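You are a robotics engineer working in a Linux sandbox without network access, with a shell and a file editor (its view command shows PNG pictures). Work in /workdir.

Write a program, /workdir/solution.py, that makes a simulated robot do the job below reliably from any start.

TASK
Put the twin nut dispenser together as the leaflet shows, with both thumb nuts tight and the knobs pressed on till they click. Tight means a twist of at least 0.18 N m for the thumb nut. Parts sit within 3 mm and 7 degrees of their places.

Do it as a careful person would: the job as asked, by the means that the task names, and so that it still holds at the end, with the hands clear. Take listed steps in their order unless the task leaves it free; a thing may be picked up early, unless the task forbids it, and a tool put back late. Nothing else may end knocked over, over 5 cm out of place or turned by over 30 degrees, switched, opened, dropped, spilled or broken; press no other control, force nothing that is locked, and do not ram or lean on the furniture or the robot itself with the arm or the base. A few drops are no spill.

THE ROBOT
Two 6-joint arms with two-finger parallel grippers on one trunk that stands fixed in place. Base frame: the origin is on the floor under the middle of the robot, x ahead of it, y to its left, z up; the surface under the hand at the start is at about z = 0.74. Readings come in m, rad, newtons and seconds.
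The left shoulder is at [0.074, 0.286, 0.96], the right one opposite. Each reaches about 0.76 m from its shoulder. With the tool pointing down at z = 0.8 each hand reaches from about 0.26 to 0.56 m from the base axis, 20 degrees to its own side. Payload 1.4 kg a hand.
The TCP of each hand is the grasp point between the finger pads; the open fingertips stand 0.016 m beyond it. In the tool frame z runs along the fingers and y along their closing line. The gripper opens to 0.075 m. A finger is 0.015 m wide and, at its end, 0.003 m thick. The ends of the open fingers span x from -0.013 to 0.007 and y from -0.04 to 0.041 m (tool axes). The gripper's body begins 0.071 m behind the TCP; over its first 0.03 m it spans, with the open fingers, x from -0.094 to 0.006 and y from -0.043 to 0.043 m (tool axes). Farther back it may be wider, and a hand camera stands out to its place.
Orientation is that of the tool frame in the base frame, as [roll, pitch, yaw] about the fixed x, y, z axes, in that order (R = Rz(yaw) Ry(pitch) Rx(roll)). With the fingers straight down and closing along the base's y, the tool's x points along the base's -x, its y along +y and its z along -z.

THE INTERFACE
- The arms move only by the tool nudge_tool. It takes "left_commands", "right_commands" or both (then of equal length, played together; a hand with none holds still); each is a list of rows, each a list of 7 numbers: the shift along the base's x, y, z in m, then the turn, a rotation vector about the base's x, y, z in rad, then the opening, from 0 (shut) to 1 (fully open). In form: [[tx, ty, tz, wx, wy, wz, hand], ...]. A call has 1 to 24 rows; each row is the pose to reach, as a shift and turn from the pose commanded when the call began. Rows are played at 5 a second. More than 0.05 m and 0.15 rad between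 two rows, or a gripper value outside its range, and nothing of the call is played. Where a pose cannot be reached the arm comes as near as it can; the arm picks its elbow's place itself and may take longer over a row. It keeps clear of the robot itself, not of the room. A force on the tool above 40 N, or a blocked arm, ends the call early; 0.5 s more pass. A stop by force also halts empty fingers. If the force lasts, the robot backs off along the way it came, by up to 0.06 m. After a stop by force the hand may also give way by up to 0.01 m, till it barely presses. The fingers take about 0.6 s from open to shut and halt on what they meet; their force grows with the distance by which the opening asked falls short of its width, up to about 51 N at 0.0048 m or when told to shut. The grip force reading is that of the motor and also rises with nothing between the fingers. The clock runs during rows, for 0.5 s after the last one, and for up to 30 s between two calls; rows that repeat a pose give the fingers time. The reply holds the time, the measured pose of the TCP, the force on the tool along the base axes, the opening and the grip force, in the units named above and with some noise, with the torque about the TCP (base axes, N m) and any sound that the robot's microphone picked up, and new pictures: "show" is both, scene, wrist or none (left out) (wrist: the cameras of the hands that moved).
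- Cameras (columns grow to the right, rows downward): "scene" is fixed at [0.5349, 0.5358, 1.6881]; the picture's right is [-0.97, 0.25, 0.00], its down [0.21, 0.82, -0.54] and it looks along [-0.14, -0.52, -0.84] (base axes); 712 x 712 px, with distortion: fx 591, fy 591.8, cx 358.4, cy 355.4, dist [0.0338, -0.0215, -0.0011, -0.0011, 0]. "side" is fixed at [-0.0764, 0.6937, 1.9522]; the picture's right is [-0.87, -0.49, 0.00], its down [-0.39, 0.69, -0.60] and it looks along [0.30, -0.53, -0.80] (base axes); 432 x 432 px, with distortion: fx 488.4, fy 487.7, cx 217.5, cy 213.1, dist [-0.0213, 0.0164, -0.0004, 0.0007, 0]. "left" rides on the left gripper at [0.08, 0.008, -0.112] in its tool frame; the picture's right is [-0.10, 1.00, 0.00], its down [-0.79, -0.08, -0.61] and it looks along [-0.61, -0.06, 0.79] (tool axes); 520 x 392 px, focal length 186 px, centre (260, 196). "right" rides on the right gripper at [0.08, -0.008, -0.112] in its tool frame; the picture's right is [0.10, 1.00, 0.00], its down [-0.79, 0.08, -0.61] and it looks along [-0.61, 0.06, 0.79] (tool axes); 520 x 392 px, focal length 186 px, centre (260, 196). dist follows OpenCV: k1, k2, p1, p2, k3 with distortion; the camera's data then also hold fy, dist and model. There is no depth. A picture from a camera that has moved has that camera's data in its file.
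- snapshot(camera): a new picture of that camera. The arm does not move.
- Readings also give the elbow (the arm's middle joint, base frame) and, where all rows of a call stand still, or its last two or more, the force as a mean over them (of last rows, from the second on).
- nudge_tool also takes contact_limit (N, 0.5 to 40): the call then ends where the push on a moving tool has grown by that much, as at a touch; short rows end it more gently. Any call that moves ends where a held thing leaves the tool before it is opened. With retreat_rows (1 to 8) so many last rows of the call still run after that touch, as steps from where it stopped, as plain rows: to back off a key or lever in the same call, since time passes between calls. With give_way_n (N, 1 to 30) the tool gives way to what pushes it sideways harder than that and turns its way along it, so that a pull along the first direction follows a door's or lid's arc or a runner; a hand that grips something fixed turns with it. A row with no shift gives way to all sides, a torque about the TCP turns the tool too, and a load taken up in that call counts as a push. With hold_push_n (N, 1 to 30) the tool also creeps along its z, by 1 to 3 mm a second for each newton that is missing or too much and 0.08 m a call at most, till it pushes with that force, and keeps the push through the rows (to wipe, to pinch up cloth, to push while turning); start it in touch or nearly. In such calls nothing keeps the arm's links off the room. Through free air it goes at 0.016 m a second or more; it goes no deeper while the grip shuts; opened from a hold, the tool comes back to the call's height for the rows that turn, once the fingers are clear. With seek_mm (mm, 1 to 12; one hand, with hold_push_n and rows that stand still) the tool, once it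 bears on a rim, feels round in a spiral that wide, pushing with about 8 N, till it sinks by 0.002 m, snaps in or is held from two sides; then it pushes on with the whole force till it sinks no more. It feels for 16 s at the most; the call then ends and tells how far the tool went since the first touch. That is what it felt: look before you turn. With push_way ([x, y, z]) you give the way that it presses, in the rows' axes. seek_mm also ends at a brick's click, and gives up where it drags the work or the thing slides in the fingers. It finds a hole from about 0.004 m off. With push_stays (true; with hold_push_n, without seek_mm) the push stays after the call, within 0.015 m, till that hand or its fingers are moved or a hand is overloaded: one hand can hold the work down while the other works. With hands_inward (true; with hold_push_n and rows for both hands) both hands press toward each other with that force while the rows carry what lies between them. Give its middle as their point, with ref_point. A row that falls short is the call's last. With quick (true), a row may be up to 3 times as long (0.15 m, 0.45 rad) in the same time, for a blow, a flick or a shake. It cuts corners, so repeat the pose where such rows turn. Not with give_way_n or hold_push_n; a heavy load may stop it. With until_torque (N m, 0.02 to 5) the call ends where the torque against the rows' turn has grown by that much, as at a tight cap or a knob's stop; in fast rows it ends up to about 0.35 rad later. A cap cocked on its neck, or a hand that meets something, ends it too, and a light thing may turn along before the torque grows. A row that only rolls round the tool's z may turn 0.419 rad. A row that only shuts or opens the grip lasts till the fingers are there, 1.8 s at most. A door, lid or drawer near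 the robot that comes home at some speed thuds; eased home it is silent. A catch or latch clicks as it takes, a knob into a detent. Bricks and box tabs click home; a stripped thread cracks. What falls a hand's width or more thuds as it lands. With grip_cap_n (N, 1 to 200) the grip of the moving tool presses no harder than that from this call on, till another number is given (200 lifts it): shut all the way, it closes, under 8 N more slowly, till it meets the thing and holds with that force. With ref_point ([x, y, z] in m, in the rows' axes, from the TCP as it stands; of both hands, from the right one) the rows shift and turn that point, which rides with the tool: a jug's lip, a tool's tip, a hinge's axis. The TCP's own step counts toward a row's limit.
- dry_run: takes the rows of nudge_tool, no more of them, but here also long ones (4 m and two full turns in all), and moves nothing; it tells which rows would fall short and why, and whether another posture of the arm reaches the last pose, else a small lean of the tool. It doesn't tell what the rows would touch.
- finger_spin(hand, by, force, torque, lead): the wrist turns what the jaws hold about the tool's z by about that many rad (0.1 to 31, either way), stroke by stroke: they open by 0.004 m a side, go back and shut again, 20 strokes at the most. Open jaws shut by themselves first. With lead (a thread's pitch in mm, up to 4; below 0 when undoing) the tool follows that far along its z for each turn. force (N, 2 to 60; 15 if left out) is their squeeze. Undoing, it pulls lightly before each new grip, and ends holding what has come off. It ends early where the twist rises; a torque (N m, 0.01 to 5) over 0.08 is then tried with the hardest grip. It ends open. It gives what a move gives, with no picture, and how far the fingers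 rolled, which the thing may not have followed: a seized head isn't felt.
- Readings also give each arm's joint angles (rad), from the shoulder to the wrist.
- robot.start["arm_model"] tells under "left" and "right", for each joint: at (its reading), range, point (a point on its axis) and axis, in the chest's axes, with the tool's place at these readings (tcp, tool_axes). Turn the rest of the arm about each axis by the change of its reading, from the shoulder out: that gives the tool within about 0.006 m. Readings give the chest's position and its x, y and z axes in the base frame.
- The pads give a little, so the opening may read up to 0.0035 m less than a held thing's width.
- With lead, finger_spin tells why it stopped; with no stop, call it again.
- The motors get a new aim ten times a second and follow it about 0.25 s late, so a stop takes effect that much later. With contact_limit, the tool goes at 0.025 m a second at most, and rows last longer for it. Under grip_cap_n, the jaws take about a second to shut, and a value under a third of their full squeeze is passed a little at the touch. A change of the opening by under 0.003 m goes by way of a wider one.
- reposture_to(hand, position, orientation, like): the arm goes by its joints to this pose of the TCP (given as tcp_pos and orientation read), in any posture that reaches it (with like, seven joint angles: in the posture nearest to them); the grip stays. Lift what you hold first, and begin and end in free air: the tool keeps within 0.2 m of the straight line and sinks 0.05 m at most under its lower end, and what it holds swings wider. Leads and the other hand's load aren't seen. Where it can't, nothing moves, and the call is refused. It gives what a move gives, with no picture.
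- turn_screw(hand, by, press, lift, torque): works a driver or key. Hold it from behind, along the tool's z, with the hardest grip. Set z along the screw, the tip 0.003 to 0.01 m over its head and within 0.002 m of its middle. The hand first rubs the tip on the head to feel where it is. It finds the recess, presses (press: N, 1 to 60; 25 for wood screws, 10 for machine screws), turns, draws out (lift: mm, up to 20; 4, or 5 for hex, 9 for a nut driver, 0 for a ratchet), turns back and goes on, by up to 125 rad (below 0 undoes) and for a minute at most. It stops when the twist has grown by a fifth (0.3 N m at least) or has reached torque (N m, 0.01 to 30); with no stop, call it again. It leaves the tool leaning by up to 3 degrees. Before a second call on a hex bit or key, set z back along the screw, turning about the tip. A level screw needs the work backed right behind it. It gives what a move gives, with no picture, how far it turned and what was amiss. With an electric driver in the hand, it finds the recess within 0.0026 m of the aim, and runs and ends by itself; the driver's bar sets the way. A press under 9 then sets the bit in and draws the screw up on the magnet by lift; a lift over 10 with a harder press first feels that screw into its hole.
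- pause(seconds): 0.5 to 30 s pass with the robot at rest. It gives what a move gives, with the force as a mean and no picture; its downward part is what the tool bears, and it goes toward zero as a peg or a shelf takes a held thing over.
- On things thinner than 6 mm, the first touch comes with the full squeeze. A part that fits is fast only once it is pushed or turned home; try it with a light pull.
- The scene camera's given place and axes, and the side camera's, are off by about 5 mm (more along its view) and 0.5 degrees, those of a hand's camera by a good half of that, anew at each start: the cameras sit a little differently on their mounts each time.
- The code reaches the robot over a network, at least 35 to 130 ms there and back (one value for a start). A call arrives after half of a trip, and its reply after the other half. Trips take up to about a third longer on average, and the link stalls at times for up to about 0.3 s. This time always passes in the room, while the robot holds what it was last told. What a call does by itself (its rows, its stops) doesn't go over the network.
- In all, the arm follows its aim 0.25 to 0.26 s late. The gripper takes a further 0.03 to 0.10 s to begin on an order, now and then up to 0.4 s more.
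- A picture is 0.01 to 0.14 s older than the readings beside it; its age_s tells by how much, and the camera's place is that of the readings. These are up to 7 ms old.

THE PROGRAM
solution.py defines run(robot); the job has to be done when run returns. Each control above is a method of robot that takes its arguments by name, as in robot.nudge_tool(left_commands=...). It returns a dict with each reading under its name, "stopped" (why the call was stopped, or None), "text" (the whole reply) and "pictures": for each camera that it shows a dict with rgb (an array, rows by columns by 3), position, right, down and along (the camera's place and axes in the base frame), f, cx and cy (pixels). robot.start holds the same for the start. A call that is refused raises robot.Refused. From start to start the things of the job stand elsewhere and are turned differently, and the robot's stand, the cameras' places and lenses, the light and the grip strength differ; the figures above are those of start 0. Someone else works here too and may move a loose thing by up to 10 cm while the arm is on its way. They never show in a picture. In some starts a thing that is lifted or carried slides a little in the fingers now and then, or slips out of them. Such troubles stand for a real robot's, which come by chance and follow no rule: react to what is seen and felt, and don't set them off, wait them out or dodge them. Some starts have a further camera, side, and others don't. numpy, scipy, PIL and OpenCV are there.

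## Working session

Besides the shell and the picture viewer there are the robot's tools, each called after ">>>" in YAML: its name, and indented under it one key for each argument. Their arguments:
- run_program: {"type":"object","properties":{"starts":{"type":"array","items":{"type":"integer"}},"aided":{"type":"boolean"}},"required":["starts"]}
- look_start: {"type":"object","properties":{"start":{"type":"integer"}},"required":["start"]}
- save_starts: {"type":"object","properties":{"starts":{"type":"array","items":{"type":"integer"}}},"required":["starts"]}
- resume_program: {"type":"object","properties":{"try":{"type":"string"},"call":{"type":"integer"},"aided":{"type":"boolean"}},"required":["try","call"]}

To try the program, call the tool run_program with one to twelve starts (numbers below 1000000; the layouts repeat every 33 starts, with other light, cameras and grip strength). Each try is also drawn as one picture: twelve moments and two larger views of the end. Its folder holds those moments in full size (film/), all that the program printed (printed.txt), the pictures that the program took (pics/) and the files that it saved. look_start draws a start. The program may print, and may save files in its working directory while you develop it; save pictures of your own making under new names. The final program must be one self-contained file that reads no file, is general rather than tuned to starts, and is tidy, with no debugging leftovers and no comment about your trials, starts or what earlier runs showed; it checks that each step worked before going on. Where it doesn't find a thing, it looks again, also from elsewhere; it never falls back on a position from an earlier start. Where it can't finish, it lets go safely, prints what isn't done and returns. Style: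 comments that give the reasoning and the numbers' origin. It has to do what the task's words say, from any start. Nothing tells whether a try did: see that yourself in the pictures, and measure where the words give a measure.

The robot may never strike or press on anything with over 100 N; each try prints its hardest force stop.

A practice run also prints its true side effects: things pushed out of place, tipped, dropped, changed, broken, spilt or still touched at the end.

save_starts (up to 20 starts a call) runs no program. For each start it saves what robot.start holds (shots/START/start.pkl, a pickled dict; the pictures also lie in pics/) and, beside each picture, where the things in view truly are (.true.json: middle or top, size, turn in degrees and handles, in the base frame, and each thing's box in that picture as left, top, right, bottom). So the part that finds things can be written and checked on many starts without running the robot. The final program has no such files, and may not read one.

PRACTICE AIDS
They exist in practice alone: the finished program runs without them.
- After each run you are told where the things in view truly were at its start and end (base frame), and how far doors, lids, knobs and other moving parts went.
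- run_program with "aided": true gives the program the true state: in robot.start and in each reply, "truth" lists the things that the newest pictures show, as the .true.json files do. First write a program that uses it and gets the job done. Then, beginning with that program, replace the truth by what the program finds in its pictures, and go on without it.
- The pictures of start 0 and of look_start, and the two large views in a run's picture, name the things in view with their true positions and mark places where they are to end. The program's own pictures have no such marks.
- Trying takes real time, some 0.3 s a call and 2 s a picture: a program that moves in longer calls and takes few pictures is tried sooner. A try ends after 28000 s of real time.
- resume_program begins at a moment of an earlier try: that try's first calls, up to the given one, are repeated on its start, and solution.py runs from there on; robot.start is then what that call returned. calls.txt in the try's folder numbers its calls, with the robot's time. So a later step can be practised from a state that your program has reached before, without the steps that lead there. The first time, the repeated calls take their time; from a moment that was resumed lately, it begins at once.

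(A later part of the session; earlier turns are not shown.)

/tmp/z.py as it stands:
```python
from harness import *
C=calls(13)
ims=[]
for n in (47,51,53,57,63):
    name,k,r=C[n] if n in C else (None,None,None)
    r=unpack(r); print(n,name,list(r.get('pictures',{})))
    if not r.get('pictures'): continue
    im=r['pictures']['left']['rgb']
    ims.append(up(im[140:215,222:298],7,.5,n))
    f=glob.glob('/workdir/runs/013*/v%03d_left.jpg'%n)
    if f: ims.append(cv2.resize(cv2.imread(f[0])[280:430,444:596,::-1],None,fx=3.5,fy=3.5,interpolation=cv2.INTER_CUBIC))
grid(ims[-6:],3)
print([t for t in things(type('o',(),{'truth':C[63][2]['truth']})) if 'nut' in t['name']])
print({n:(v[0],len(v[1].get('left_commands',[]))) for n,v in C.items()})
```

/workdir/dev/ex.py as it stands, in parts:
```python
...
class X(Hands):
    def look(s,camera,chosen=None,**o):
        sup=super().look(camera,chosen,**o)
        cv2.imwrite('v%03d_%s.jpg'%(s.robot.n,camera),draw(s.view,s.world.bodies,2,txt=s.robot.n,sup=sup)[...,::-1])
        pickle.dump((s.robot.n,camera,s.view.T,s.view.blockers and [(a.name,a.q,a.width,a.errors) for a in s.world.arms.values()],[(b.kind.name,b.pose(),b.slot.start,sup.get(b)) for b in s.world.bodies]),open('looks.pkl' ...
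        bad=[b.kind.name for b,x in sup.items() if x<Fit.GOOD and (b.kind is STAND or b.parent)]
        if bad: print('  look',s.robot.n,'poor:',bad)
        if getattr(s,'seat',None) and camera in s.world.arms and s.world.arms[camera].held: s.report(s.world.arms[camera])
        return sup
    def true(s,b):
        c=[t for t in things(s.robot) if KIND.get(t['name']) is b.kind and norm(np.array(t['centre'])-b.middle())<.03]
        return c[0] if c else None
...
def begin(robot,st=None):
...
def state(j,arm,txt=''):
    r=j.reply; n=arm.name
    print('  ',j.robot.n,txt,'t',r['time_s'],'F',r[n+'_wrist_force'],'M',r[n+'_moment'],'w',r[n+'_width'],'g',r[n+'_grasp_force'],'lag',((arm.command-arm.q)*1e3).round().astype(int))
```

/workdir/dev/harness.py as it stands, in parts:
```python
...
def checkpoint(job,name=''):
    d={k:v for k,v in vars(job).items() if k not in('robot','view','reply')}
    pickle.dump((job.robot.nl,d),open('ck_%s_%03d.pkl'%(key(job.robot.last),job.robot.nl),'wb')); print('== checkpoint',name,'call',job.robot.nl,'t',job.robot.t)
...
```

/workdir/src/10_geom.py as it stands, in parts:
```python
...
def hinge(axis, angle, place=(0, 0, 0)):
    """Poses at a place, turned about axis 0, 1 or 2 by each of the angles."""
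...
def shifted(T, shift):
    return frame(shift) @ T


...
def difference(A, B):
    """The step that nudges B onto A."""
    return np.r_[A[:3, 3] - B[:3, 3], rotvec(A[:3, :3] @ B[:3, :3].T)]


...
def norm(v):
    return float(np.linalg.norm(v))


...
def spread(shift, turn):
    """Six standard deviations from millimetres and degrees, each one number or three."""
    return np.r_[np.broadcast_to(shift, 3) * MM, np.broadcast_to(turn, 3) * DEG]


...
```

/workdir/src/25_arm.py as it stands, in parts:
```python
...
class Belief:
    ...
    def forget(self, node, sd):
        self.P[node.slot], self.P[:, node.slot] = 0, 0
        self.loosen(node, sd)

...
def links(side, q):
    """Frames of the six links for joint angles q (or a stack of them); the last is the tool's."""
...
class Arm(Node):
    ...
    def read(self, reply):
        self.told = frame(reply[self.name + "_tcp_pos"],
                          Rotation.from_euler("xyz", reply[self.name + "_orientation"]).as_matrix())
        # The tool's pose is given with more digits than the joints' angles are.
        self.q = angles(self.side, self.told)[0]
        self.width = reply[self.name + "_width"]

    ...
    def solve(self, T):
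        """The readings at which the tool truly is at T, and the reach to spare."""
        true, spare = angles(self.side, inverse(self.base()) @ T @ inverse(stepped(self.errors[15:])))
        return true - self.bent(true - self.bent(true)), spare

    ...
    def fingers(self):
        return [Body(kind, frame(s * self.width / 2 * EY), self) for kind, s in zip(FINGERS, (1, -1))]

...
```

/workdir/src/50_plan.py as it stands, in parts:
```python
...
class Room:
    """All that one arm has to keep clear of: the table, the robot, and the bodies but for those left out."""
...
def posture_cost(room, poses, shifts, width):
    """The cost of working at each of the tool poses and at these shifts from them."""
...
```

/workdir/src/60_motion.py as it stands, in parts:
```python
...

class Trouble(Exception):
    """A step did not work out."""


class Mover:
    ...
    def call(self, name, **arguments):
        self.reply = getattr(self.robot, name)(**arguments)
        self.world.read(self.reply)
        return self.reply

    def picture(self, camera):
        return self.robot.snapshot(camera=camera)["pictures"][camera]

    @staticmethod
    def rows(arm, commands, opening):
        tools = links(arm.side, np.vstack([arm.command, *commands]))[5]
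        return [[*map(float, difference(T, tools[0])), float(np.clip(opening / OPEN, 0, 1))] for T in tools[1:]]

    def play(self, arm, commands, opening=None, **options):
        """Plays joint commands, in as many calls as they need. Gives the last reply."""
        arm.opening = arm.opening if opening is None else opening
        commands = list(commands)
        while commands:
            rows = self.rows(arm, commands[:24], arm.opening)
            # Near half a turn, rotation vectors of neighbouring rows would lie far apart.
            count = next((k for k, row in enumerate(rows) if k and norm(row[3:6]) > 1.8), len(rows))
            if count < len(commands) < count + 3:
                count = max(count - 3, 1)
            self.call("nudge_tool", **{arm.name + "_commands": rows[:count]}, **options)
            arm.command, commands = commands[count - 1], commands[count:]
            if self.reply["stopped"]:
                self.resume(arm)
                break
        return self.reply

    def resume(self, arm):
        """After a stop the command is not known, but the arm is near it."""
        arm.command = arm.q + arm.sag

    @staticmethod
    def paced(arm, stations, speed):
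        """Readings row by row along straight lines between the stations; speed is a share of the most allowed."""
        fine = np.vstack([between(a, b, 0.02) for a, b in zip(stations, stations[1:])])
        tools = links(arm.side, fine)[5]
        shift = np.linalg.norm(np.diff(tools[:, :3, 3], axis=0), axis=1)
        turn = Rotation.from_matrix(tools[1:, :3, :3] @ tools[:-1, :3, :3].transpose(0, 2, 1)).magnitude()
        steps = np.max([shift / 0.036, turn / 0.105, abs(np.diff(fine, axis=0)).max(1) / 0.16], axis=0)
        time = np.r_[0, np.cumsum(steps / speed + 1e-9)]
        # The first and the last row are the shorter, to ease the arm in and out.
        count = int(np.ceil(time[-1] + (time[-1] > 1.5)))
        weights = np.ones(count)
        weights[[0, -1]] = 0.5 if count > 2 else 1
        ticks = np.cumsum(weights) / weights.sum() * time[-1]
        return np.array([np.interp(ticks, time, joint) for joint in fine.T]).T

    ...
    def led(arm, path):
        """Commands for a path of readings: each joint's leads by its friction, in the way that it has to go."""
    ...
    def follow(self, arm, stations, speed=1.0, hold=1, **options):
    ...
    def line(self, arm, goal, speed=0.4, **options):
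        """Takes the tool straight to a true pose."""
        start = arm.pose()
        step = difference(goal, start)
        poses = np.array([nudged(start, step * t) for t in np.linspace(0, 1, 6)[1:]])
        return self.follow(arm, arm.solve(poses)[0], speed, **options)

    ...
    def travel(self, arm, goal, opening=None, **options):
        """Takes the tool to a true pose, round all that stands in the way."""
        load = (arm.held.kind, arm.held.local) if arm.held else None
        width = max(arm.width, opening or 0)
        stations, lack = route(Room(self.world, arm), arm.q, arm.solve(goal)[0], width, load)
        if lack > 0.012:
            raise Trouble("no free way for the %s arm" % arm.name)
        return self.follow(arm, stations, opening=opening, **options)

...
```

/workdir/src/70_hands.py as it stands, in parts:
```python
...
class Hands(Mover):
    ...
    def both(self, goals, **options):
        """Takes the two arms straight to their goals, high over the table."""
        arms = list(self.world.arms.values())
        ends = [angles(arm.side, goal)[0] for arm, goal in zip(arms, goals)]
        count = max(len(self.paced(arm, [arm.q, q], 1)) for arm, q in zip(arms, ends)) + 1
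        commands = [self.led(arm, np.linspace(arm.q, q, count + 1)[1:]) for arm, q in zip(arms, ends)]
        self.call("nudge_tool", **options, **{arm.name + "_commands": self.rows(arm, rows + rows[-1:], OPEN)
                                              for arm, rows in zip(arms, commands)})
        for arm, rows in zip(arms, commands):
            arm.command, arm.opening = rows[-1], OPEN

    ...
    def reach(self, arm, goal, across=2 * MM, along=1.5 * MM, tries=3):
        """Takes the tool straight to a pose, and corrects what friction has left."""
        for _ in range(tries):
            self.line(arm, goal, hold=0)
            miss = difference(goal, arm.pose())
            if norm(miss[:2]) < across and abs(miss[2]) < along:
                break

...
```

View /workdir/v/a.png

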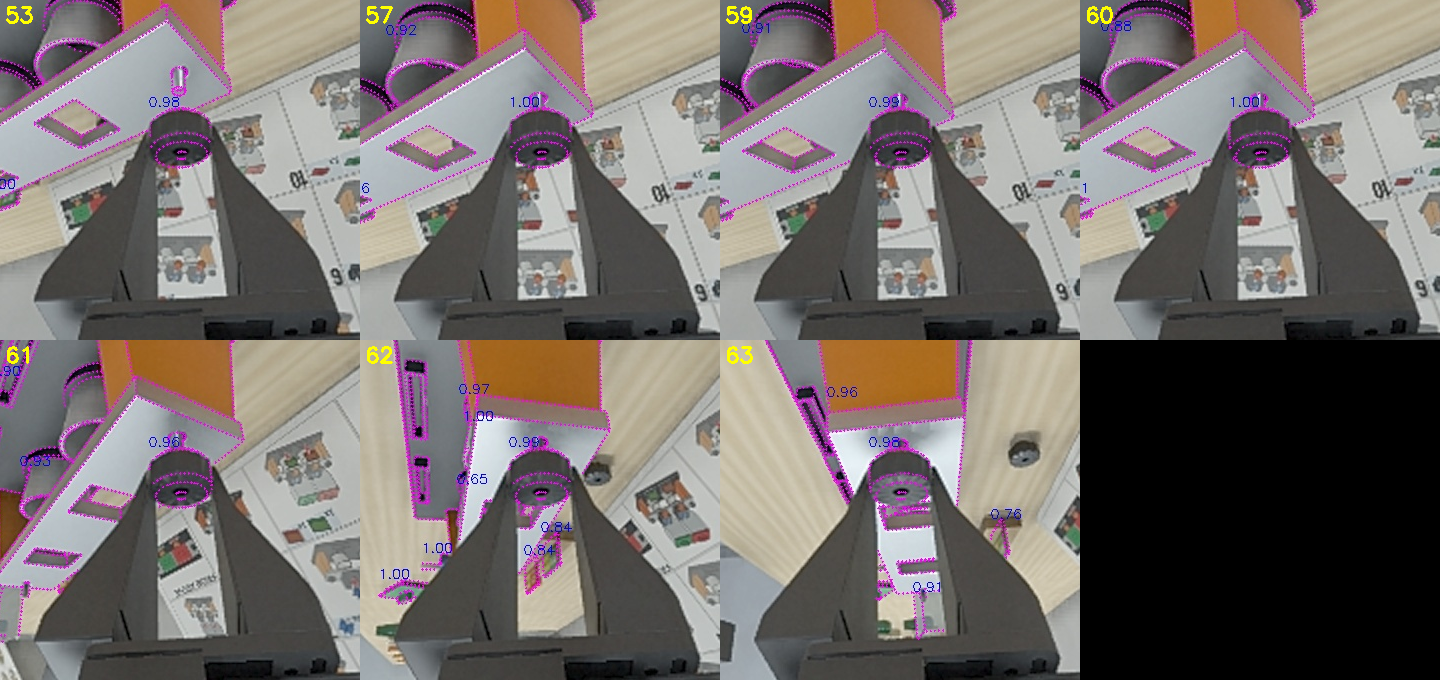

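```bash
cd /workdir/dev; cp /tmp/z.py z.py; python z.py 2>&1
```

```text
47 nudge_tool ['left']
51 nudge_tool ['left']
53 nudge_tool ['left']
57 snapshot ['left']
63 nudge_tool ['left']
[{'name': 'thumb nut', 'centre': [0.513, 0.101, 0.852], 'size': [0.026, 0.026, 0.016], 'yaw': 22.0, 'tilt': 0, 'foot_top_z': [0.844, 0.86]}]
{-1: ('start', 0), 46: ('nudge_tool', 0), 47: ('nudge_tool', 18), 48: ('nudge_tool', 4), 49: ('nudge_tool', 1), 50: ('nudge_tool', 1), 51: ('nudge_tool', 1), 52: ('nudge_tool', 4), 53: ('nudge_tool', 9), 54: ('nudge_tool', 2), 55: ('nudge_tool', 1), 56: ('nudge_tool', 1), 57: ('snapshot', 0), 58: ('snapshot', 0), 59: ('nudge_tool', 4), 60: ('nudge_tool', 3), 61: ('nudge_tool', 8), 62: ('nudge_tool', 8), 63: ('nudge_tool', 8)}
```

View /workdir/v/a.png

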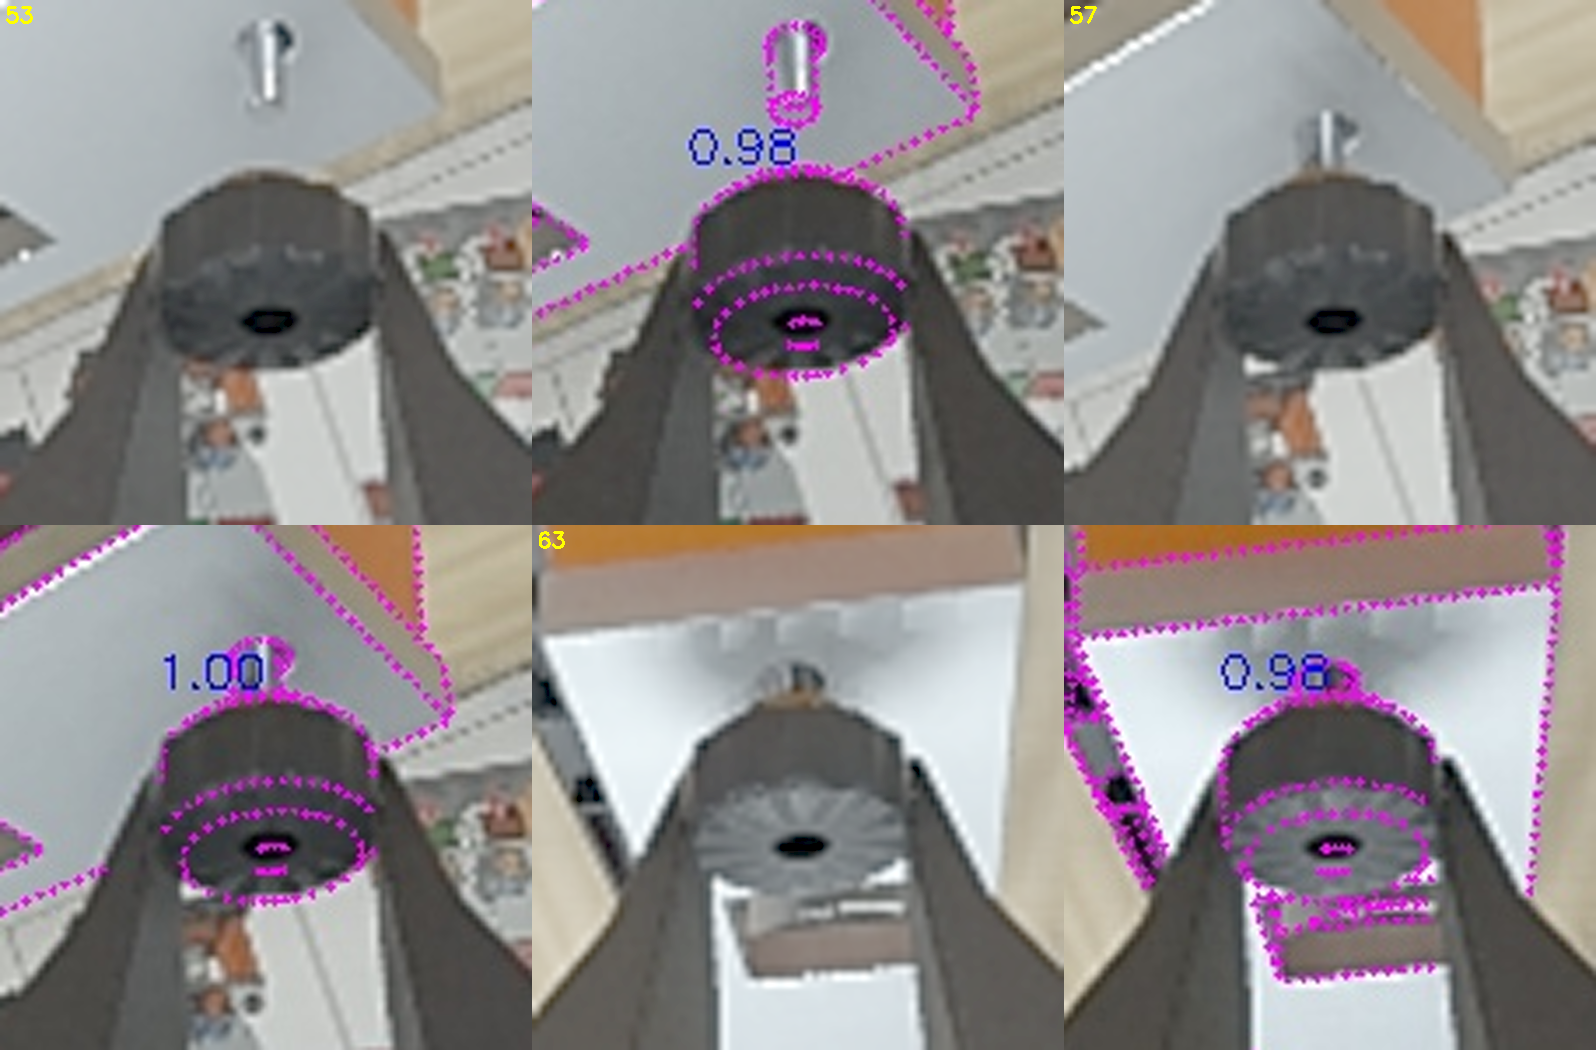

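```bash
cd /workdir; cat >> dev/ex.py <<'E'
def tr(j,b):
    t=j.true(b); return t and (t['centre'],t['yaw'],t['tilt'])
def sweep(j,arm,nut_pose,grips,most=14):
    room=Room(j.world,arm,[j.nut],other_arm=False); best=(0,)
    yaws=-np.arange(48)*15*DEG
    for g in grips:
        poses=nut_pose@hinge(2,yaws)@g.T
        c=posture_cost(room,poses,[0*EZ],g.opening); q=arm.solve(poses)[0]
        ok=(c<2.5); smooth=np.r_[abs(np.diff(q,axis=0)).max(1)<.5,False]
        for i in range(24):
            k=i
            while ok[i] and smooth[k] and ok[k+1] and k-i<most: k+=1
            v=k-i-g.tilt/12
            if v>best[0]: best=v,g,yaws[i],yaws[k]
    return best
E
cat > solution.py <<'E'
import sys; sys.path.insert(0,'/workdir/dev')
from ex import *
def run(robot):
    j=begin(robot,24); S=j.stand; w=j.world; arm=j.arm; b=j.nut=arm.held; j.seat=None
    j.fingers(arm,.05,show='wrist'); arm.held=None; b.parent,b.local=S,at(-118,0,104); w.belief.forget(b,spread(.3,.5)); j.look(arm.name); print(tr(j,b))
    P=b.pose(); v,g,y0,y1=sweep(j,arm,P,GRIPS[NUT]); print('sweep',g.tilt,y0/DEG,y1/DEG)
    pose=lambda y:b.pose()@hinge(2,y)@g.T
    j.line(arm,shifted(arm.pose(),.03*EZ)); j.travel(arm,shifted(pose(y0),.03*EZ),g.opening,show='wrist'); j.look(arm.name); j.reach(arm,pose(y0))
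    for i in range(3):
        j.fingers(arm,0,grip_cap_n=30); state(j,arm,'shut')
        ys=np.linspace(y0,y1,13)
        j.follow(arm,arm.solve(np.array([pose(y) for y in ys[1:]]))[0],1.3,hold=0,until_torque=.3,show='wrist'); state(j,arm,'turned'); print(tr(j,b),(difference(arm.pose(),pose(y1))*U).round(1))
        j.fingers(arm,g.opening); state(j,arm,'open')
        j.follow(arm,arm.solve(np.array([pose(y) for y in ys[::-1][1:]]))[0],2.5,hold=1,quick=True,show='wrist'); state(j,arm,'back'); print(tr(j,b),(difference(arm.pose(),pose(y0))*U).round(1))
        j.look(arm.name)
    j.y=g,y0,y1
    checkpoint(j,'nut turned')
E
```

```text
(no output)
```

>>> resume_program:
  try: "013_start24"
  call: 63
  aided: true

```text
start 24: the program ran to its end; ended at 212 s after 30 calls; force stops 0; side effects: none; picture: runs/014_start24/film.png
truly, at the start (base frame, m): dispenser stand middle [0.501, -0.017, 0.795], turned -90.0 degrees; bridge plate middle [0.377, -0.007, 0.745], turned -87.0 degrees; catch cup middle [0.302, 0.233, 0.761], turned 177.0 degrees; wheel housing middle [0.405, 0.403, 0.771], turned 94.0 degrees; paddle wheel middle [0.425, 0.224, 0.758], turned -83.0 degrees; hopper middle [0.521, 0.429, 0.794], turned -18.0 degrees; red hopper lid middle [0.519, 0.205, 0.754], turned -78.0 degrees; red price ticket middle [0.605, -0.305, 0.769], turned -94.0 degrees; catch cup middle [0.33, -0.276, 0.761], turned -18.0 degrees; wheel housing middle [0.527, -0.211, 0.771], turned -75.0 degrees; paddle wheel middle [0.481, -0.304, 0.758], turned -95.0 degrees; hopper middle [0.524, -0.392, 0.794], turned 79.0 degrees; green hopper lid middle [0.413, -0.467, 0.754], turned -120.0 degrees; green price ticket middle [0.611, -0.219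, 0.769], turned -94.0 degrees; thumb nut middle [0.59, 0.21, 0.748], turned 92.0 degrees; wheel knob middle [0.34, 0.158, 0.749], turned -6.0 degrees
truly, at the end (base frame, m): dispenser stand middle [0.501, -0.017, 0.795], turned -90.0 degrees; bridge plate middle [0.512, -0.017, 0.833], turned -90.0 degrees; catch cup middle [0.512, 0.029, 0.777], turned 165.0 degrees; wheel housing middle [0.405, 0.403, 0.771], turned 94.0 degrees; paddle wheel middle [0.425, 0.224, 0.758], turned -83.0 degrees; hopper middle [0.521, 0.429, 0.794], turned -18.0 degrees; red hopper lid middle [0.519, 0.205, 0.754], turned -78.0 degrees; red price ticket middle [0.605, -0.305, 0.769], turned -94.0 degrees; catch cup middle [0.513, -0.064, 0.777], turned 13.0 degrees; wheel housing middle [0.527, -0.211, 0.771], turned -75.0 degrees; paddle wheel middle [0.481, -0.304, 0.758], turned -95.0 degrees; hopper middle [0.524, -0.392, 0.794], turned 79.0 degrees; green hopper lid middle [0.413, -0.467, 0.754], turned -120.0 degrees; green price ticket middle [0.611, -0.219, 0.769], turned -94.0 degrees; thumb nut middle [0.512, 0.101, 0.85], turned 114.0 degrees; wheel knob middle [0.34, 0.158, 0.749], turned -6.0 degrees
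restore /workdir/runs/013_start24/ck_150.5_0.5129_0.2222_063.pkl 150.5_0.5126_0.2223
([0.513, 0.101, 0.852], 22.0, 0)
sweep 6 -270.0 -479.99999999999994
   70 shut t 166.6 F [3.1, -1.3, 0.6] M [0.03, -0.05, -0.04] w 0.0234 g 27.5 lag [  0 -31  19  -3  -6   2]
   73 turned t 173.9 F [5.8, -2.2, 0.6] M [-0.19, -0.17, 0.04] w 0.0234 g 27.3 lag [  0 -30  15  23   8 -33]
([0.513, 0.101, 0.851], 173.0, 0) [-0.7 -0.4 -0.5 -1.   0.6  1.4]
   74 open t 174.9 F [5.0, -3.2, 0.7] M [-0.03, -0.02, 0.02] w 0.0454 g 0.1 lag [  1 -28  12   7   7 -11]
   77 back t 180.2 F [6.4, -2.0, 0.2] M [0.03, -0.01, -0.03] w 0.0454 g 0.0 lag [  4 -33  12   2  -7  21]
([0.513, 0.101, 0.851], 173.0, 0) [-5.4  1.9 -2.8  0.5  1.3 -0.5]
   78 shut t 182.3 F [6.0, -3.0, -0.4] M [0.0, 0.0, -0.06] w 0.0249 g 26.5 lag [  5 -30   5  22 -10   4]
   81 turned t 190.1 F [7.0, -2.9, 0.2] M [-0.09, -0.15, 0.03] w 0.0248 g 26.3 lag [ -2 -37   4  29   3 -31]
([0.512, 0.101, 0.851], -37.0, 0) [-1.  -0.2 -3.9 -0.5  0.6  1.1]
   82 open t 191.1 F [4.2, -1.1, -0.5] M [-0.07, 0.02, 0.07] w 0.0458 g 0.0 lag [ -2 -31   4   7   5 -12]
   85 back t 196.2 F [5.2, -2.3, -0.5] M [0.03, -0.03, -0.06] w 0.0458 g 0.1 lag [  0 -34  17  -2  -7  19]
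([0.512, 0.101, 0.851], -38.0, 0) [-1.8  2.6  2.2  0.2  0.6 -0.2]
   86 shut t 198.1 F [0.0, -1.5, 0.8] M [-0.03, -0.01, -0.03] w 0.0247 g 27.6 lag [ -1 -29   1  14  -9   6]
   89 turned t 205.5 F [6.6, -2.9, -1.0] M [-0.04, 0.03, 0.06] w 0.0246 g 26.6 lag [ -1 -29   0  30   3 -25]
([0.512, 0.101, 0.85], 115.0, 0) [-1.  -1.   0.1 -0.8  0.2  1. ]
   90 open t 206.5 F [3.7, -2.0, -0.2] M [0.01, -0.03, 0.01] w 0.0456 g 0.0 lag [ -1 -29  -1  14   2 -10]
   93 back t 211.5 F [5.2, -1.4, -0.6] M [0.04, -0.01, -0.04] w 0.0456 g 0.1 lag [ -2 -34  20  -5 -10  17]
([0.512, 0.101, 0.85], 114.0, 0) [-1.3  2.1  1.7  0.4  0.5 -0.2]
== checkpoint nut turned call 93 t 211.5
```

```bash
cd /workdir; python - <<'E'
import re
s=open('src/60_motion.py').read()
a=s.index('    @staticmethod\n    def rows('); b=s.index('    def resume(')
s=s[:a]+'''    @staticmethod
    def rows(arm, commands, openings):
        tools = links(arm.side, np.vstack([arm.command, *commands]))[5]
        steps = np.array([difference(T, tools[0]) for T in tools])
        for before, step in zip(steps, steps[1:]):
            # Past half a turn, the rotation vector has to grow on instead of flipping over.
            if before[3:] @ step[3:] < -4:
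                step[3:] *= 1 - 2 * np.pi / norm(step[3:])
        return np.c_[steps[1:], np.clip(np.broadcast_to(openings, len(commands)) / OPEN, 0, 1)]

    def play(self, arm, commands, openings=None, show="none", **options):
        """Plays joint commands, in as many calls as they need. Gives the last reply."""
        commands = np.array(commands)
        openings = np.broadcast_to(arm.opening if openings is None else openings, len(commands))
        while len(commands):
            rows = self.rows(arm, commands[:24], openings[:24])
            # Rotation vectors lie the farther apart the longer they are.
            long = np.linalg.norm(np.diff(rows[:, 3:6], axis=0), axis=1) > 0.149 * (3 if options.get("quick") else 1)
            count = long.argmax() + 1 if long.any() else len(rows)
            if 8 < count < len(commands) < count + 3:
                count -= 3
            self.call("nudge_tool", **{arm.name + "_commands": rows[:count].tolist()},
                      show=show if count == len(commands) else "none", **options)
            arm.command, arm.opening = commands[count - 1], openings[count - 1]
            commands, openings = commands[count:], openings[count:]
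            if self.reply["stopped"]:
                self.resume(arm)
                break
        return self.reply

'''+s[b:]
s=s.replace("self.follow(arm, stations, opening=opening, **options)","self.follow(arm, stations, openings=opening, **options)")
open('src/60_motion.py','w').write(s)
s=open('src/70_hands.py').read()
s=s.replace("self.rows(arm, rows + rows[-1:], OPEN)\n","self.rows(arm, rows + rows[-1:], OPEN).tolist()\n")
open('src/70_hands.py','w').write(s)
E
cat > solution.py <<'E'
import sys; sys.path.insert(0,'/workdir/dev')
from ex import *
def run(robot):
    j=begin(robot,24); S=j.stand; w=j.world; arm=j.arm; b=j.nut; g,y0,y1=j.y; y1=y0-180*DEG
    pose=lambda y:b.pose()@hinge(2,y)@g.T
    j.fingers(arm,0,grip_cap_n=30)
    for i in range(12):
        b.local[2,3]=max(.098,.102-i*.0005)
        Q=arm.solve(np.array([pose(y) for y in np.linspace(y0,y1,25)[1:]]))[0]
        r=j.play(arm,j.led(arm,Q),until_torque=.3); state(j,arm,'turned'); print((difference(arm.pose(),pose(y1))*U).round(1))
        if r['stopped']: print(r['text']); break
        Q=arm.solve(np.array([pose(y) for y in np.linspace(y1,y0,11)[1:]]))[0]; c=j.led(arm,Q)
        j.play(arm,[arm.command,*c,c[-1],c[-1]],[g.opening]*12+[0],quick=True); state(j,arm,'back'); print((difference(arm.pose(),pose(y0))*U).round(1))
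    j.call('pause',seconds=1); state(j,arm); j.look('left'); print(tr(j,b))
    checkpoint(j,'nut seated')
E
```

```text
(no output)
```

>>> resume_program:
  try: "014_start24"
  call: 93
  aided: true

```text
start 24: the program crashed; ended at 213 s after 2 calls; force stops 0; side effects: nd nut0 is still touched; picture: runs/015_start24/film.png
truly, at the start (base frame, m): dispenser stand middle [0.501, -0.017, 0.795], turned -90.0 degrees; bridge plate middle [0.377, -0.007, 0.745], turned -87.0 degrees; catch cup middle [0.302, 0.233, 0.761], turned 177.0 degrees; wheel housing middle [0.405, 0.403, 0.771], turned 94.0 degrees; paddle wheel middle [0.425, 0.224, 0.758], turned -83.0 degrees; hopper middle [0.521, 0.429, 0.794], turned -18.0 degrees; red hopper lid middle [0.519, 0.205, 0.754], turned -78.0 degrees; red price ticket middle [0.605, -0.305, 0.769], turned -94.0 degrees; catch cup middle [0.33, -0.276, 0.761], turned -18.0 degrees; wheel housing middle [0.527, -0.211, 0.771], turned -75.0 degrees; paddle wheel middle [0.481, -0.304, 0.758], turned -95.0 degrees; hopper middle [0.524, -0.392, 0.794], turned 79.0 degrees; green hopper lid middle [0.413, -0.467, 0.754], turned -120.0 degrees; green price ticket middle [0.611, -0.219, 0.769], turned -94.0 degrees; thumb nut middle [0.59, 0.21, 0.748], turned 92.0 degrees; wheel knob middle [0.34, 0.158, 0.749], turned -6.0 degrees
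truly, at the end (base frame, m): dispenser stand middle [0.501, -0.017, 0.795], turned -90.0 degrees; bridge plate middle [0.512, -0.017, 0.833], turned -90.0 degrees; catch cup middle [0.512, 0.029, 0.777], turned 165.0 degrees; wheel housing middle [0.405, 0.403, 0.771], turned 94.0 degrees; paddle wheel middle [0.425, 0.224, 0.758], turned -83.0 degrees; hopper middle [0.521, 0.429, 0.794], turned -18.0 degrees; red hopper lid middle [0.519, 0.205, 0.754], turned -78.0 degrees; red price ticket middle [0.605, -0.305, 0.769], turned -94.0 degrees; catch cup middle [0.513, -0.064, 0.777], turned 13.0 degrees; wheel housing middle [0.527, -0.211, 0.771], turned -75.0 degrees; paddle wheel middle [0.481, -0.304, 0.758], turned -95.0 degrees; hopper middle [0.524, -0.392, 0.794], turned 79.0 degrees; green hopper lid middle [0.413, -0.467, 0.754], turned -120.0 degrees; green price ticket middle [0.611, -0.219, 0.769], turned -94.0 degrees; thumb nut middle [0.512, 0.101, 0.85], turned 113.0 degrees; wheel knob middle [0.34, 0.158, 0.749], turned -6.0 degrees
restore /workdir/runs/014_start24/ck_211.5_0.5098_0.2211_093.pkl 211.5_0.5094_0.2212
Traceback (most recent call last):
  File "solution.py", line 10, in run
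    r=j.play(arm,j.led(arm,Q),until_torque=.3); state(j,arm,'turned'); print((difference(arm.pose(),pose(y1))*U).round(1))
  File "/workdir/src/60_motion.py", line 50, in play
    self.call("nudge_tool", **{arm.name + "_commands": rows[:count].tolist()},
    ~~~~~~~~~^^^^^^^^^^^^^^^^^^^^^^^^^^^^^^^^^^^^^^^^^^^^^^^^^^^^^^^^^^^^^^^^^
  File "/workdir/src/60_motion.py", line 22, in call
    self.reply = getattr(self.robot, name)(**arguments)
                 ~~~~~~~~~~~~~~~~~~~~~~~~~^^^^^^^^^^^^^
  File "/workdir/dev/harness.py", line 26, in f
    r=getattr(s.r,name)(**k); s.n+=1; s.note(name,k,r); return r
Refused: row 1 steps farther than a row can; nothing moved
```

```bash
cd /workdir; python - <<'E'
s=open('src/60_motion.py').read()
a=s.index('        commands = np.array(commands)\n'); b=s.index('            count = long.argmax()')
s=s[:a]+'''        scale = 3 if options.get("quick") else 1
        openings = np.broadcast_to(arm.opening if openings is None else openings, len(commands))
        commands = np.vstack([arm.command, *commands])
        parts = np.ceil(row_lengths(arm, commands, 0.048 * scale, 0.146 * scale) + 1e-9).astype(int)
        commands = np.vstack([np.linspace(a, b, n + 1)[1:] for a, b, n in zip(commands, commands[1:], parts)])
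        openings = np.repeat(openings, parts)
        while len(commands):
            rows = self.rows(arm, commands[:24], openings[:24])
            # Rotation vectors lie the farther apart the longer they are.
            long = np.linalg.norm(np.diff(rows[:, 3:6], axis=0), axis=1) > 0.149 * scale
'''+s[b:]
s=s.replace('''class Trouble(''','''def row_lengths(arm, q, shift, turn):
    """The tool's steps between readings q, in rows that may shift and turn by so much."""
    tools = links(arm.side, q)[5]
    shifts = np.linalg.norm(np.diff(tools[:, :3, 3], axis=0), axis=1)
    turns = Rotation.from_matrix(tools[1:, :3, :3] @ tools[:-1, :3, :3].transpose(0, 2, 1)).magnitude()
    return np.maximum(shifts / shift, turns / turn)


class Trouble(''')
a=s.index('        tools = links(arm.side, fine)[5]'); b=s.index('        time = np.r_[0, np.cumsum')
s=s[:a]+'''        steps = np.maximum(row_lengths(arm, fine, 0.036, 0.105), abs(np.diff(fine, axis=0)).max(1) / 0.16)
'''+s[b:]
open('src/60_motion.py','w').write(s)
E
sed -i 's/np.linspace(y0,y1,25)/np.linspace(y0,y1,24)/' solution.py
```

```text
(no output)
```

>>> resume_program:
  try: "014_start24"
  call: 93
  aided: true

```text
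start 24: the program ran to its end; ended at 298 s after 20 calls; force stops 0; side effects: nd nut0 is still touched; picture: runs/016_start24/film.png
truly, at the start (base frame, m): dispenser stand middle [0.501, -0.017, 0.795], turned -90.0 degrees; bridge plate middle [0.377, -0.007, 0.745], turned -87.0 degrees; catch cup middle [0.302, 0.233, 0.761], turned 177.0 degrees; wheel housing middle [0.405, 0.403, 0.771], turned 94.0 degrees; paddle wheel middle [0.425, 0.224, 0.758], turned -83.0 degrees; hopper middle [0.521, 0.429, 0.794], turned -18.0 degrees; red hopper lid middle [0.519, 0.205, 0.754], turned -78.0 degrees; red price ticket middle [0.605, -0.305, 0.769], turned -94.0 degrees; catch cup middle [0.33, -0.276, 0.761], turned -18.0 degrees; wheel housing middle [0.527, -0.211, 0.771], turned -75.0 degrees; paddle wheel middle [0.481, -0.304, 0.758], turned -95.0 degrees; hopper middle [0.524, -0.392, 0.794], turned 79.0 degrees; green hopper lid middle [0.413, -0.467, 0.754], turned -120.0 degrees; green price ticket middle [0.611, -0.219, 0.769], turned -94.0 degrees; thumb nut middle [0.59, 0.21, 0.748], turned 92.0 degrees; wheel knob middle [0.34, 0.158, 0.749], turned -6.0 degrees
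truly, at the end (base frame, m): dispenser stand middle [0.5, -0.017, 0.795], turned -90.0 degrees; bridge plate middle [0.512, -0.017, 0.833], turned -90.0 degrees; catch cup middle [0.512, 0.029, 0.777], turned 165.0 degrees; wheel housing middle [0.405, 0.403, 0.771], turned 94.0 degrees; paddle wheel middle [0.425, 0.224, 0.758], turned -83.0 degrees; hopper middle [0.521, 0.429, 0.794], turned -18.0 degrees; red hopper lid middle [0.519, 0.205, 0.754], turned -78.0 degrees; red price ticket middle [0.605, -0.305, 0.769], turned -94.0 degrees; catch cup middle [0.513, -0.064, 0.777], turned 13.0 degrees; wheel housing middle [0.527, -0.211, 0.771], turned -75.0 degrees; paddle wheel middle [0.481, -0.304, 0.758], turned -95.0 degrees; hopper middle [0.524, -0.392, 0.794], turned 79.0 degrees; green hopper lid middle [0.413, -0.467, 0.754], turned -120.0 degrees; green price ticket middle [0.611, -0.219, 0.769], turned -94.0 degrees; thumb nut middle [0.512, 0.101, 0.846], turned -6.0 degrees; wheel knob middle [0.34, 0.158, 0.749], turned -6.0 degrees
5  14  -7   7]
[-1.9  0.2  0.3  0.1  0.2  0.3]
   103 turned t 257.4 F [6.7, -3.9, 0.5] M [0.04, -0.1, 0.08] w 0.0235 g 26.6 lag [  2 -31  12   7  -6 -48]
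[-0.  -2.1  0.6 -0.3 -0.3  1.7]
   104 back t 261.8 F [5.5, -2.5, -0.7] M [-0.01, -0.08, -0.08] w 0.0235 g 27.7 lag [  4 -32   6  16  -9   7]
[-1.3  0.8 -1.4  0.3  0.2  0.3]
   105 turned t 267.3 F [4.8, -2.4, -0.5] M [-0.03, -0.28, 0.04] w 0.0235 g 28.1 lag [  1 -26  -6  20  -7 -33]
[ 0.  -2.  -1.3 -0.2 -0.5  0.8]
   106 back t 271.5 F [5.0, -1.0, 0.0] M [-0.07, -0.14, -0.05] w 0.0234 g 27.3 lag [  3 -30  10  11  -9   6]
[-1.6  0.4  0.4  0.3  0.2  0.3]
   107 turned t 276.9 F [2.4, -3.3, 0.3] M [-0.03, -0.3, 0.05] w 0.0234 g 27.5 lag [  2 -29   8   9  -4 -43]
[-0.2 -2.1  0.4 -0.4 -0.3  1.4]
   108 back t 281.2 F [4.6, -0.7, -0.1] M [-0.07, -0.14, -0.06] w 0.0234 g 26.9 lag [  4 -35  18   3  -8   9]
[-1.8  0.7  0.2  0.3  0.5  0.2]
   109 turned t 286.6 F [2.9, -2.7, 0.1] M [-0.04, -0.29, 0.07] w 0.0234 g 27.0 lag [  2 -30   9   9  -5 -47]
[-0.2 -2.2  0.3 -0.3 -0.3  1.6]
   110 back t 291.0 F [4.4, -1.3, 0.7] M [-0.02, -0.18, -0.06] w 0.0235 g 27.3 lag [  3 -33  11   9  -8   6]
[-2.   0.4 -0.3  0.3  0.4  0.3]
  STOP 111 stopped in row 18 (left hand): the torque grew by the amount asked; the commanded pose is now the measured one
   111 turned t 295.8 F [-1.1, 2.4, -1.1] M [-0.09, 0.1, -0.28] w 0.0234 g 27.6 lag [-2 -4 -6 -2  3 -1]
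[-0.2 -1.8 -0.9 -0.2 -0.5 60. ]
time_s: 295.8
left_tcp_pos: [0.5116, 0.0941, 0.8591]
left_orientation: [-3.136, 0.159, 2.599]
left_wrist_force: [-1.1, 2.4, -1.1]
left_moment: [-0.09, 0.1, -0.28]
left_width: 0.0234
left_grasp_force: 27.6
left_joint angles: [0.429, 1.058, 0.0, 0.7, 1.227, 1.548, -0.112]
left_elbow: [0.287, 0.196, 1.09]
right_tcp_pos: [0.2203, -0.413, 1.0558]
right_orientation: [3.14, 0.244, 2.632]
right_wrist_force: [-0.3, -0.2, 0.7]
right_moment: [-0.03, 0.02, -0.01]
right_width: 0.075
right_grasp_force: 0.0
right_joint angles: [-0.614, -0.293, 0.0, 1.752, 1.438, 1.543, -0.101]
right_elbow: [0.014, -0.268, 1.2131]
left joints allow a turn about the tool's z of: [1.92, -2.094]
chest position: [0.0001, 0.0001, 0.9602]
chest axes: [[1.0, 0.0, 0.0], [0.0, 1.0, 0.0], [0.0, 0.0, 1.0]]
stopped in row 18 (left hand): the torque grew by the amount asked; the commanded pose is now the measured one
   112  t 297.4 F [-1.6, 1.1, 0.2] M [-0.09, 0.13, -0.2] w 0.0234 g 27.0 lag [ -2  -4  -6  -2   2 -10]
([0.512, 0.101, 0.846], -6.0, 0)
== checkpoint nut seated call 112 t 297.4
```

```bash
cd /workdir; python - <<'E'
s=open('dev/harness.py').read()
s=s.replace("r=getattr(s.r,name)(**k); s.n+=1;","t0=time.time(); r=getattr(s.r,name)(**k); r['wall']=time.time()-t0; s.n+=1;")
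open('dev/harness.py','w').write(s)
s=open('src/60_motion.py').read()
s=s.replace('''        """After a stop the command is not known, but the arm is near it."""
        arm.command = arm.q + arm.sag''','''        """A stop makes the measured pose the commanded one."""
        arm.command = arm.q.copy()''')
open('src/60_motion.py','w').write(s)
s=open('dev/ex.py').read()
s=s.replace("'t',r['time_s'],","'t',r['time_s'],'wall %.1f'%r.get('wall',0),")
open('dev/ex.py','w').write(s)
E
cat > solution.py <<'E'
import sys; sys.path.insert(0,'/workdir/dev')
from ex import *
def run(robot):
    print(time.strftime('%X'))
    j=begin(robot,24); S=j.stand; w=j.world; arm=j.arm; b=j.nut
    arm.command=arm.q.copy(); q0=arm.q.copy()
    for i in range(14):
        if i==9: j.fingers(arm,0,grip_cap_n=200)
        c=arm.command-np.r_[0,0,0,0,0,.05 if i<6 else .1]
        r=j.play(arm,[c,c,c],show='left' and ('wrist' if i in(5,8,13) else 'none'))
        print(i,'cmd %.0f q %.0f'%((c-q0)[5]*1e3,(arm.q-q0)[5]*1e3),r['left_moment'],r['left_width'],r['left_grasp_force'],'wall %.1f'%r['wall'],tr(j,b) if i in (5,8,13) else '')
    print(time.strftime('%X'))
E
```

```text
(no output)
```

>>> resume_program:
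  try: "016_start24"
  call: 112
  aided: true

```text
start 24: the program ran to its end; ended at 316 s after 15 calls; force stops 0; side effects: nd nut0 is still touched; picture: runs/017_start24/film.png
truly, at the start (base frame, m): dispenser stand middle [0.501, -0.017, 0.795], turned -90.0 degrees; bridge plate middle [0.377, -0.007, 0.745], turned -87.0 degrees; catch cup middle [0.302, 0.233, 0.761], turned 177.0 degrees; wheel housing middle [0.405, 0.403, 0.771], turned 94.0 degrees; paddle wheel middle [0.425, 0.224, 0.758], turned -83.0 degrees; hopper middle [0.521, 0.429, 0.794], turned -18.0 degrees; red hopper lid middle [0.519, 0.205, 0.754], turned -78.0 degrees; red price ticket middle [0.605, -0.305, 0.769], turned -94.0 degrees; catch cup middle [0.33, -0.276, 0.761], turned -18.0 degrees; wheel housing middle [0.527, -0.211, 0.771], turned -75.0 degrees; paddle wheel middle [0.481, -0.304, 0.758], turned -95.0 degrees; hopper middle [0.524, -0.392, 0.794], turned 79.0 degrees; green hopper lid middle [0.413, -0.467, 0.754], turned -120.0 degrees; green price ticket middle [0.611, -0.219, 0.769], turned -94.0 degrees; thumb nut middle [0.59, 0.21, 0.748], turned 92.0 degrees; wheel knob middle [0.34, 0.158, 0.749], turned -6.0 degrees
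truly, at the end (base frame, m): dispenser stand middle [0.502, -0.017, 0.796], turned -90.0 degrees; bridge plate middle [0.514, -0.017, 0.833], turned -90.0 degrees; catch cup middle [0.512, 0.03, 0.778], turned 165.0 degrees; wheel housing middle [0.405, 0.403, 0.771], turned 94.0 degrees; paddle wheel middle [0.425, 0.224, 0.758], turned -83.0 degrees; hopper middle [0.521, 0.429, 0.794], turned -18.0 degrees; red hopper lid middle [0.519, 0.205, 0.754], turned -78.0 degrees; red price ticket middle [0.605, -0.305, 0.769], turned -94.0 degrees; catch cup middle [0.513, -0.064, 0.778], turned 13.0 degrees; wheel housing middle [0.527, -0.211, 0.771], turned -75.0 degrees; paddle wheel middle [0.481, -0.304, 0.758], turned -95.0 degrees; hopper middle [0.524, -0.392, 0.794], turned 79.0 degrees; green hopper lid middle [0.413, -0.467, 0.754], turned -120.0 degrees; green price ticket middle [0.611, -0.219, 0.769], turned -94.0 degrees; thumb nut middle [0.514, 0.101, 0.846], turned -33.0 degrees; wheel knob middle [0.34, 0.158, 0.749], turned -6.0 degrees
17:31:54
restore /workdir/runs/016_start24/ck_297.4_0.5116_0.2203_112.pkl 297.4_0.5114_0.2204
0 cmd -50 q -2 [-0.1, -0.16, 0.1] 0.0234 27.3 wall 3.0 
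1 cmd -100 q -21 [-0.04, 0.0, 0.4] 0.0234 27.2 wall 3.3 
2 cmd -150 q -62 [0.04, -0.21, 0.41] 0.0235 28.4 wall 3.5 
3 cmd -200 q -109 [-0.03, 0.08, 0.48] 0.0235 27.3 wall 4.8 
4 cmd -250 q -153 [0.08, -0.09, 0.49] 0.0235 27.3 wall 3.8 
5 cmd -300 q -199 [-0.01, -0.04, 0.48] 0.0236 27.3 wall 3.9 ([0.512, 0.101, 0.846], -16.0, 0)
6 cmd -400 q -291 [-0.04, 0.17, 0.54] 0.0241 30.5 wall 2.8 
7 cmd -500 q -388 [0.06, -0.19, 0.52] 0.0245 34.0 wall 3.0 
8 cmd -600 q -507 [0.09, -0.23, 0.34] 0.0249 28.9 wall 4.9 ([0.512, 0.101, 0.846], -18.0, 0)
9 cmd -700 q -575 [0.16, -0.31, 0.66] 0.0247 55.2 wall 2.6 
10 cmd -800 q -658 [0.1, -0.22, 0.68] 0.0247 54.7 wall 2.6 
11 cmd -900 q -753 [0.19, -0.26, 0.81] 0.0247 54.2 wall 3.2 
12 cmd -1000 q -860 [0.2, -0.2, 0.69] 0.0247 54.7 wall 2.8 
13 cmd -1100 q -987 [0.06, -0.12, 0.43] 0.0244 53.1 wall 4.2 ([0.514, 0.101, 0.846], -33.0, 1)
17:32:46
```

```bash
cat /workdir/runs/016*/calls.txt | tail -22 | cut -c1-200
```

```text
92 210.3 s nudge_tool
93 211.5 s nudge_tool
94 213.1 s nudge_tool
95 218.5 s nudge_tool
96 222.8 s nudge_tool
97 228.2 s nudge_tool
98 232.6 s nudge_tool
99 238.0 s nudge_tool
100 242.2 s nudge_tool
101 247.7 s nudge_tool
102 252.1 s nudge_tool
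103 257.4 s nudge_tool
104 261.8 s nudge_tool
105 267.3 s nudge_tool
106 271.5 s nudge_tool
107 276.9 s nudge_tool
108 281.2 s nudge_tool
109 286.6 s nudge_tool
110 291.0 s nudge_tool
111 295.8 s nudge_tool
112 297.4 s pause
113 297.5 s snapshot
```

```bash
cd /workdir; cat > solution.py <<'E'
import time
def run(robot):
    print('begin',time.strftime('%X'))
    for i in range(2):
        t=time.time(); robot.pause(seconds=5); print('pause',round(time.time()-t,1))
    t=time.time(); robot.nudge_tool(left_commands=[[0,0,.002*i,0,0,0,1] for i in range(23)],show='none'); print('move',round(time.time()-t,1))
    for c in 'left','scene':
        t=time.time(); robot.snapshot(camera=c); print(c,round(time.time()-t,1))
    print('end',time.strftime('%X'))
E
```

```text
(no output)
```

>>> run_program:
  starts: [24,7]

```text
start 24: the program ran to its end; ended at 17 s after 5 calls; force stops 0; side effects: none; picture: runs/018_start24/film.png
truly, at the start (base frame, m): dispenser stand middle [0.501, -0.017, 0.795], turned -90.0 degrees; bridge plate middle [0.377, -0.007, 0.745], turned -87.0 degrees; catch cup middle [0.302, 0.233, 0.761], turned 177.0 degrees; wheel housing middle [0.405, 0.403, 0.771], turned 94.0 degrees; paddle wheel middle [0.425, 0.224, 0.758], turned -83.0 degrees; hopper middle [0.521, 0.429, 0.794], turned -18.0 degrees; red hopper lid middle [0.519, 0.205, 0.754], turned -78.0 degrees; red price ticket middle [0.605, -0.305, 0.769], turned -94.0 degrees; catch cup middle [0.33, -0.276, 0.761], turned -18.0 degrees; wheel housing middle [0.527, -0.211, 0.771], turned -75.0 degrees; paddle wheel middle [0.481, -0.304, 0.758], turned -95.0 degrees; hopper middle [0.524, -0.392, 0.794], turned 79.0 degrees; green hopper lid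 middle [0.413, -0.467, 0.754], turned -120.0 degrees; green price ticket middle [0.611, -0.219, 0.769], turned -94.0 degrees; thumb nut middle [0.59, 0.21, 0.748], turned 92.0 degrees; wheel knob middle [0.34, 0.158, 0.749], turned -6.0 degrees
truly, at the end (base frame, m): dispenser stand middle [0.501, -0.017, 0.795], turned -90.0 degrees; bridge plate middle [0.377, -0.007, 0.745], turned -87.0 degrees; catch cup middle [0.302, 0.233, 0.761], turned 177.0 degrees; wheel housing middle [0.405, 0.403, 0.771], turned 94.0 degrees; paddle wheel middle [0.425, 0.224, 0.758], turned -83.0 degrees; hopper middle [0.521, 0.429, 0.794], turned -18.0 degrees; red hopper lid middle [0.519, 0.205, 0.754], turned -78.0 degrees; red price ticket middle [0.605, -0.305, 0.769], turned -94.0 degrees; catch cup middle [0.33, -0.276, 0.761], turned -18.0 degrees; wheel housing middle [0.527, -0.211, 0.771], turned -75.0 degrees; paddle wheel middle [0.481, -0.304, 0.758], turned -95.0 degrees; hopper middle [0.524, -0.392, 0.794], turned 79.0 degrees; green hopper lid middle [0.413, -0.467, 0.754], turned -120.0 degrees; green price ticket middle [0.611, -0.219, 0.769], turned -94.0 degrees; thumb nut middle [0.59, 0.21, 0.748], turned 92.0 degrees; wheel knob middle [0.34, 0.158, 0.749], turned -6.0 degrees
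begin 17:36:36
pause 5.4
pause 8.3
move 7.1
left 1.9
scene 1.9
end 17:37:01

start 7: the program ran to its end; ended at 16 s after 5 calls; force stops 0; side effects: none; picture: runs/018_start7/film.png
truly, at the start (base frame, m): dispenser stand middle [0.407, -0.341, 0.795], turned -90.0 degrees; bridge plate middle [0.284, -0.3, 0.745], turned -94.0 degrees; catch cup middle [0.306, 0.144, 0.761], turned 79.0 degrees; wheel housing middle [0.211, -0.235, 0.771], turned 89.0 degrees; paddle wheel middle [0.414, 0.002, 0.758], turned -55.0 degrees; hopper middle [0.531, -0.01, 0.794], turned -50.0 degrees; red hopper lid middle [0.244, 0.038, 0.754], turned -63.0 degrees; red price ticket middle [0.497, -0.615, 0.769], turned -85.0 degrees; catch cup middle [0.295, -0.548, 0.761], turned 16.0 degrees; wheel housing middle [0.235, -0.643, 0.771], turned 169.0 degrees; paddle wheel middle [0.384, -0.524, 0.758], turned -85.0 degrees; hopper middle [0.313, -0.805, 0.794], turned -157.0 degrees; green hopper lid middle [0.485, -0.743, 0.754], turned -27.0 degrees; green price ticket middle [0.489, -0.529, 0.769], turned -85.0 degrees; thumb nut middle [0.265, -0.125, 0.748], turned -157.0 degrees; wheel knob middle [0.197, -0.122, 0.749], turned 167.0 degrees
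truly, at the end (base frame, m): dispenser stand middle [0.407, -0.341, 0.795], turned -90.0 degrees; bridge plate middle [0.284, -0.3, 0.745], turned -94.0 degrees; catch cup middle [0.306, 0.144, 0.761], turned 79.0 degrees; wheel housing middle [0.211, -0.235, 0.771], turned 89.0 degrees; paddle wheel middle [0.414, 0.002, 0.758], turned -55.0 degrees; hopper middle [0.531, -0.01, 0.794], turned -50.0 degrees; red hopper lid middle [0.244, 0.038, 0.754], turned -63.0 degrees; red price ticket middle [0.497, -0.615, 0.769], turned -85.0 degrees; catch cup middle [0.295, -0.548, 0.761], turned 16.0 degrees; wheel housing middle [0.235, -0.643, 0.771], turned 169.0 degrees; paddle wheel middle [0.384, -0.524, 0.758], turned -85.0 degrees; hopper middle [0.313, -0.805, 0.794], turned -157.0 degrees; green hopper lid middle [0.485, -0.743, 0.754], turned -27.0 degrees; green price ticket middle [0.489, -0.529, 0.769], turned -85.0 degrees; thumb nut middle [0.265, -0.125, 0.748], turned -157.0 degrees; wheel knob middle [0.197, -0.122, 0.749], turned 167.0 degrees
begin 17:36:35
pause 6.9
pause 7.1
move 5.2
left 1.6
scene 2.1
end 17:36:58
```

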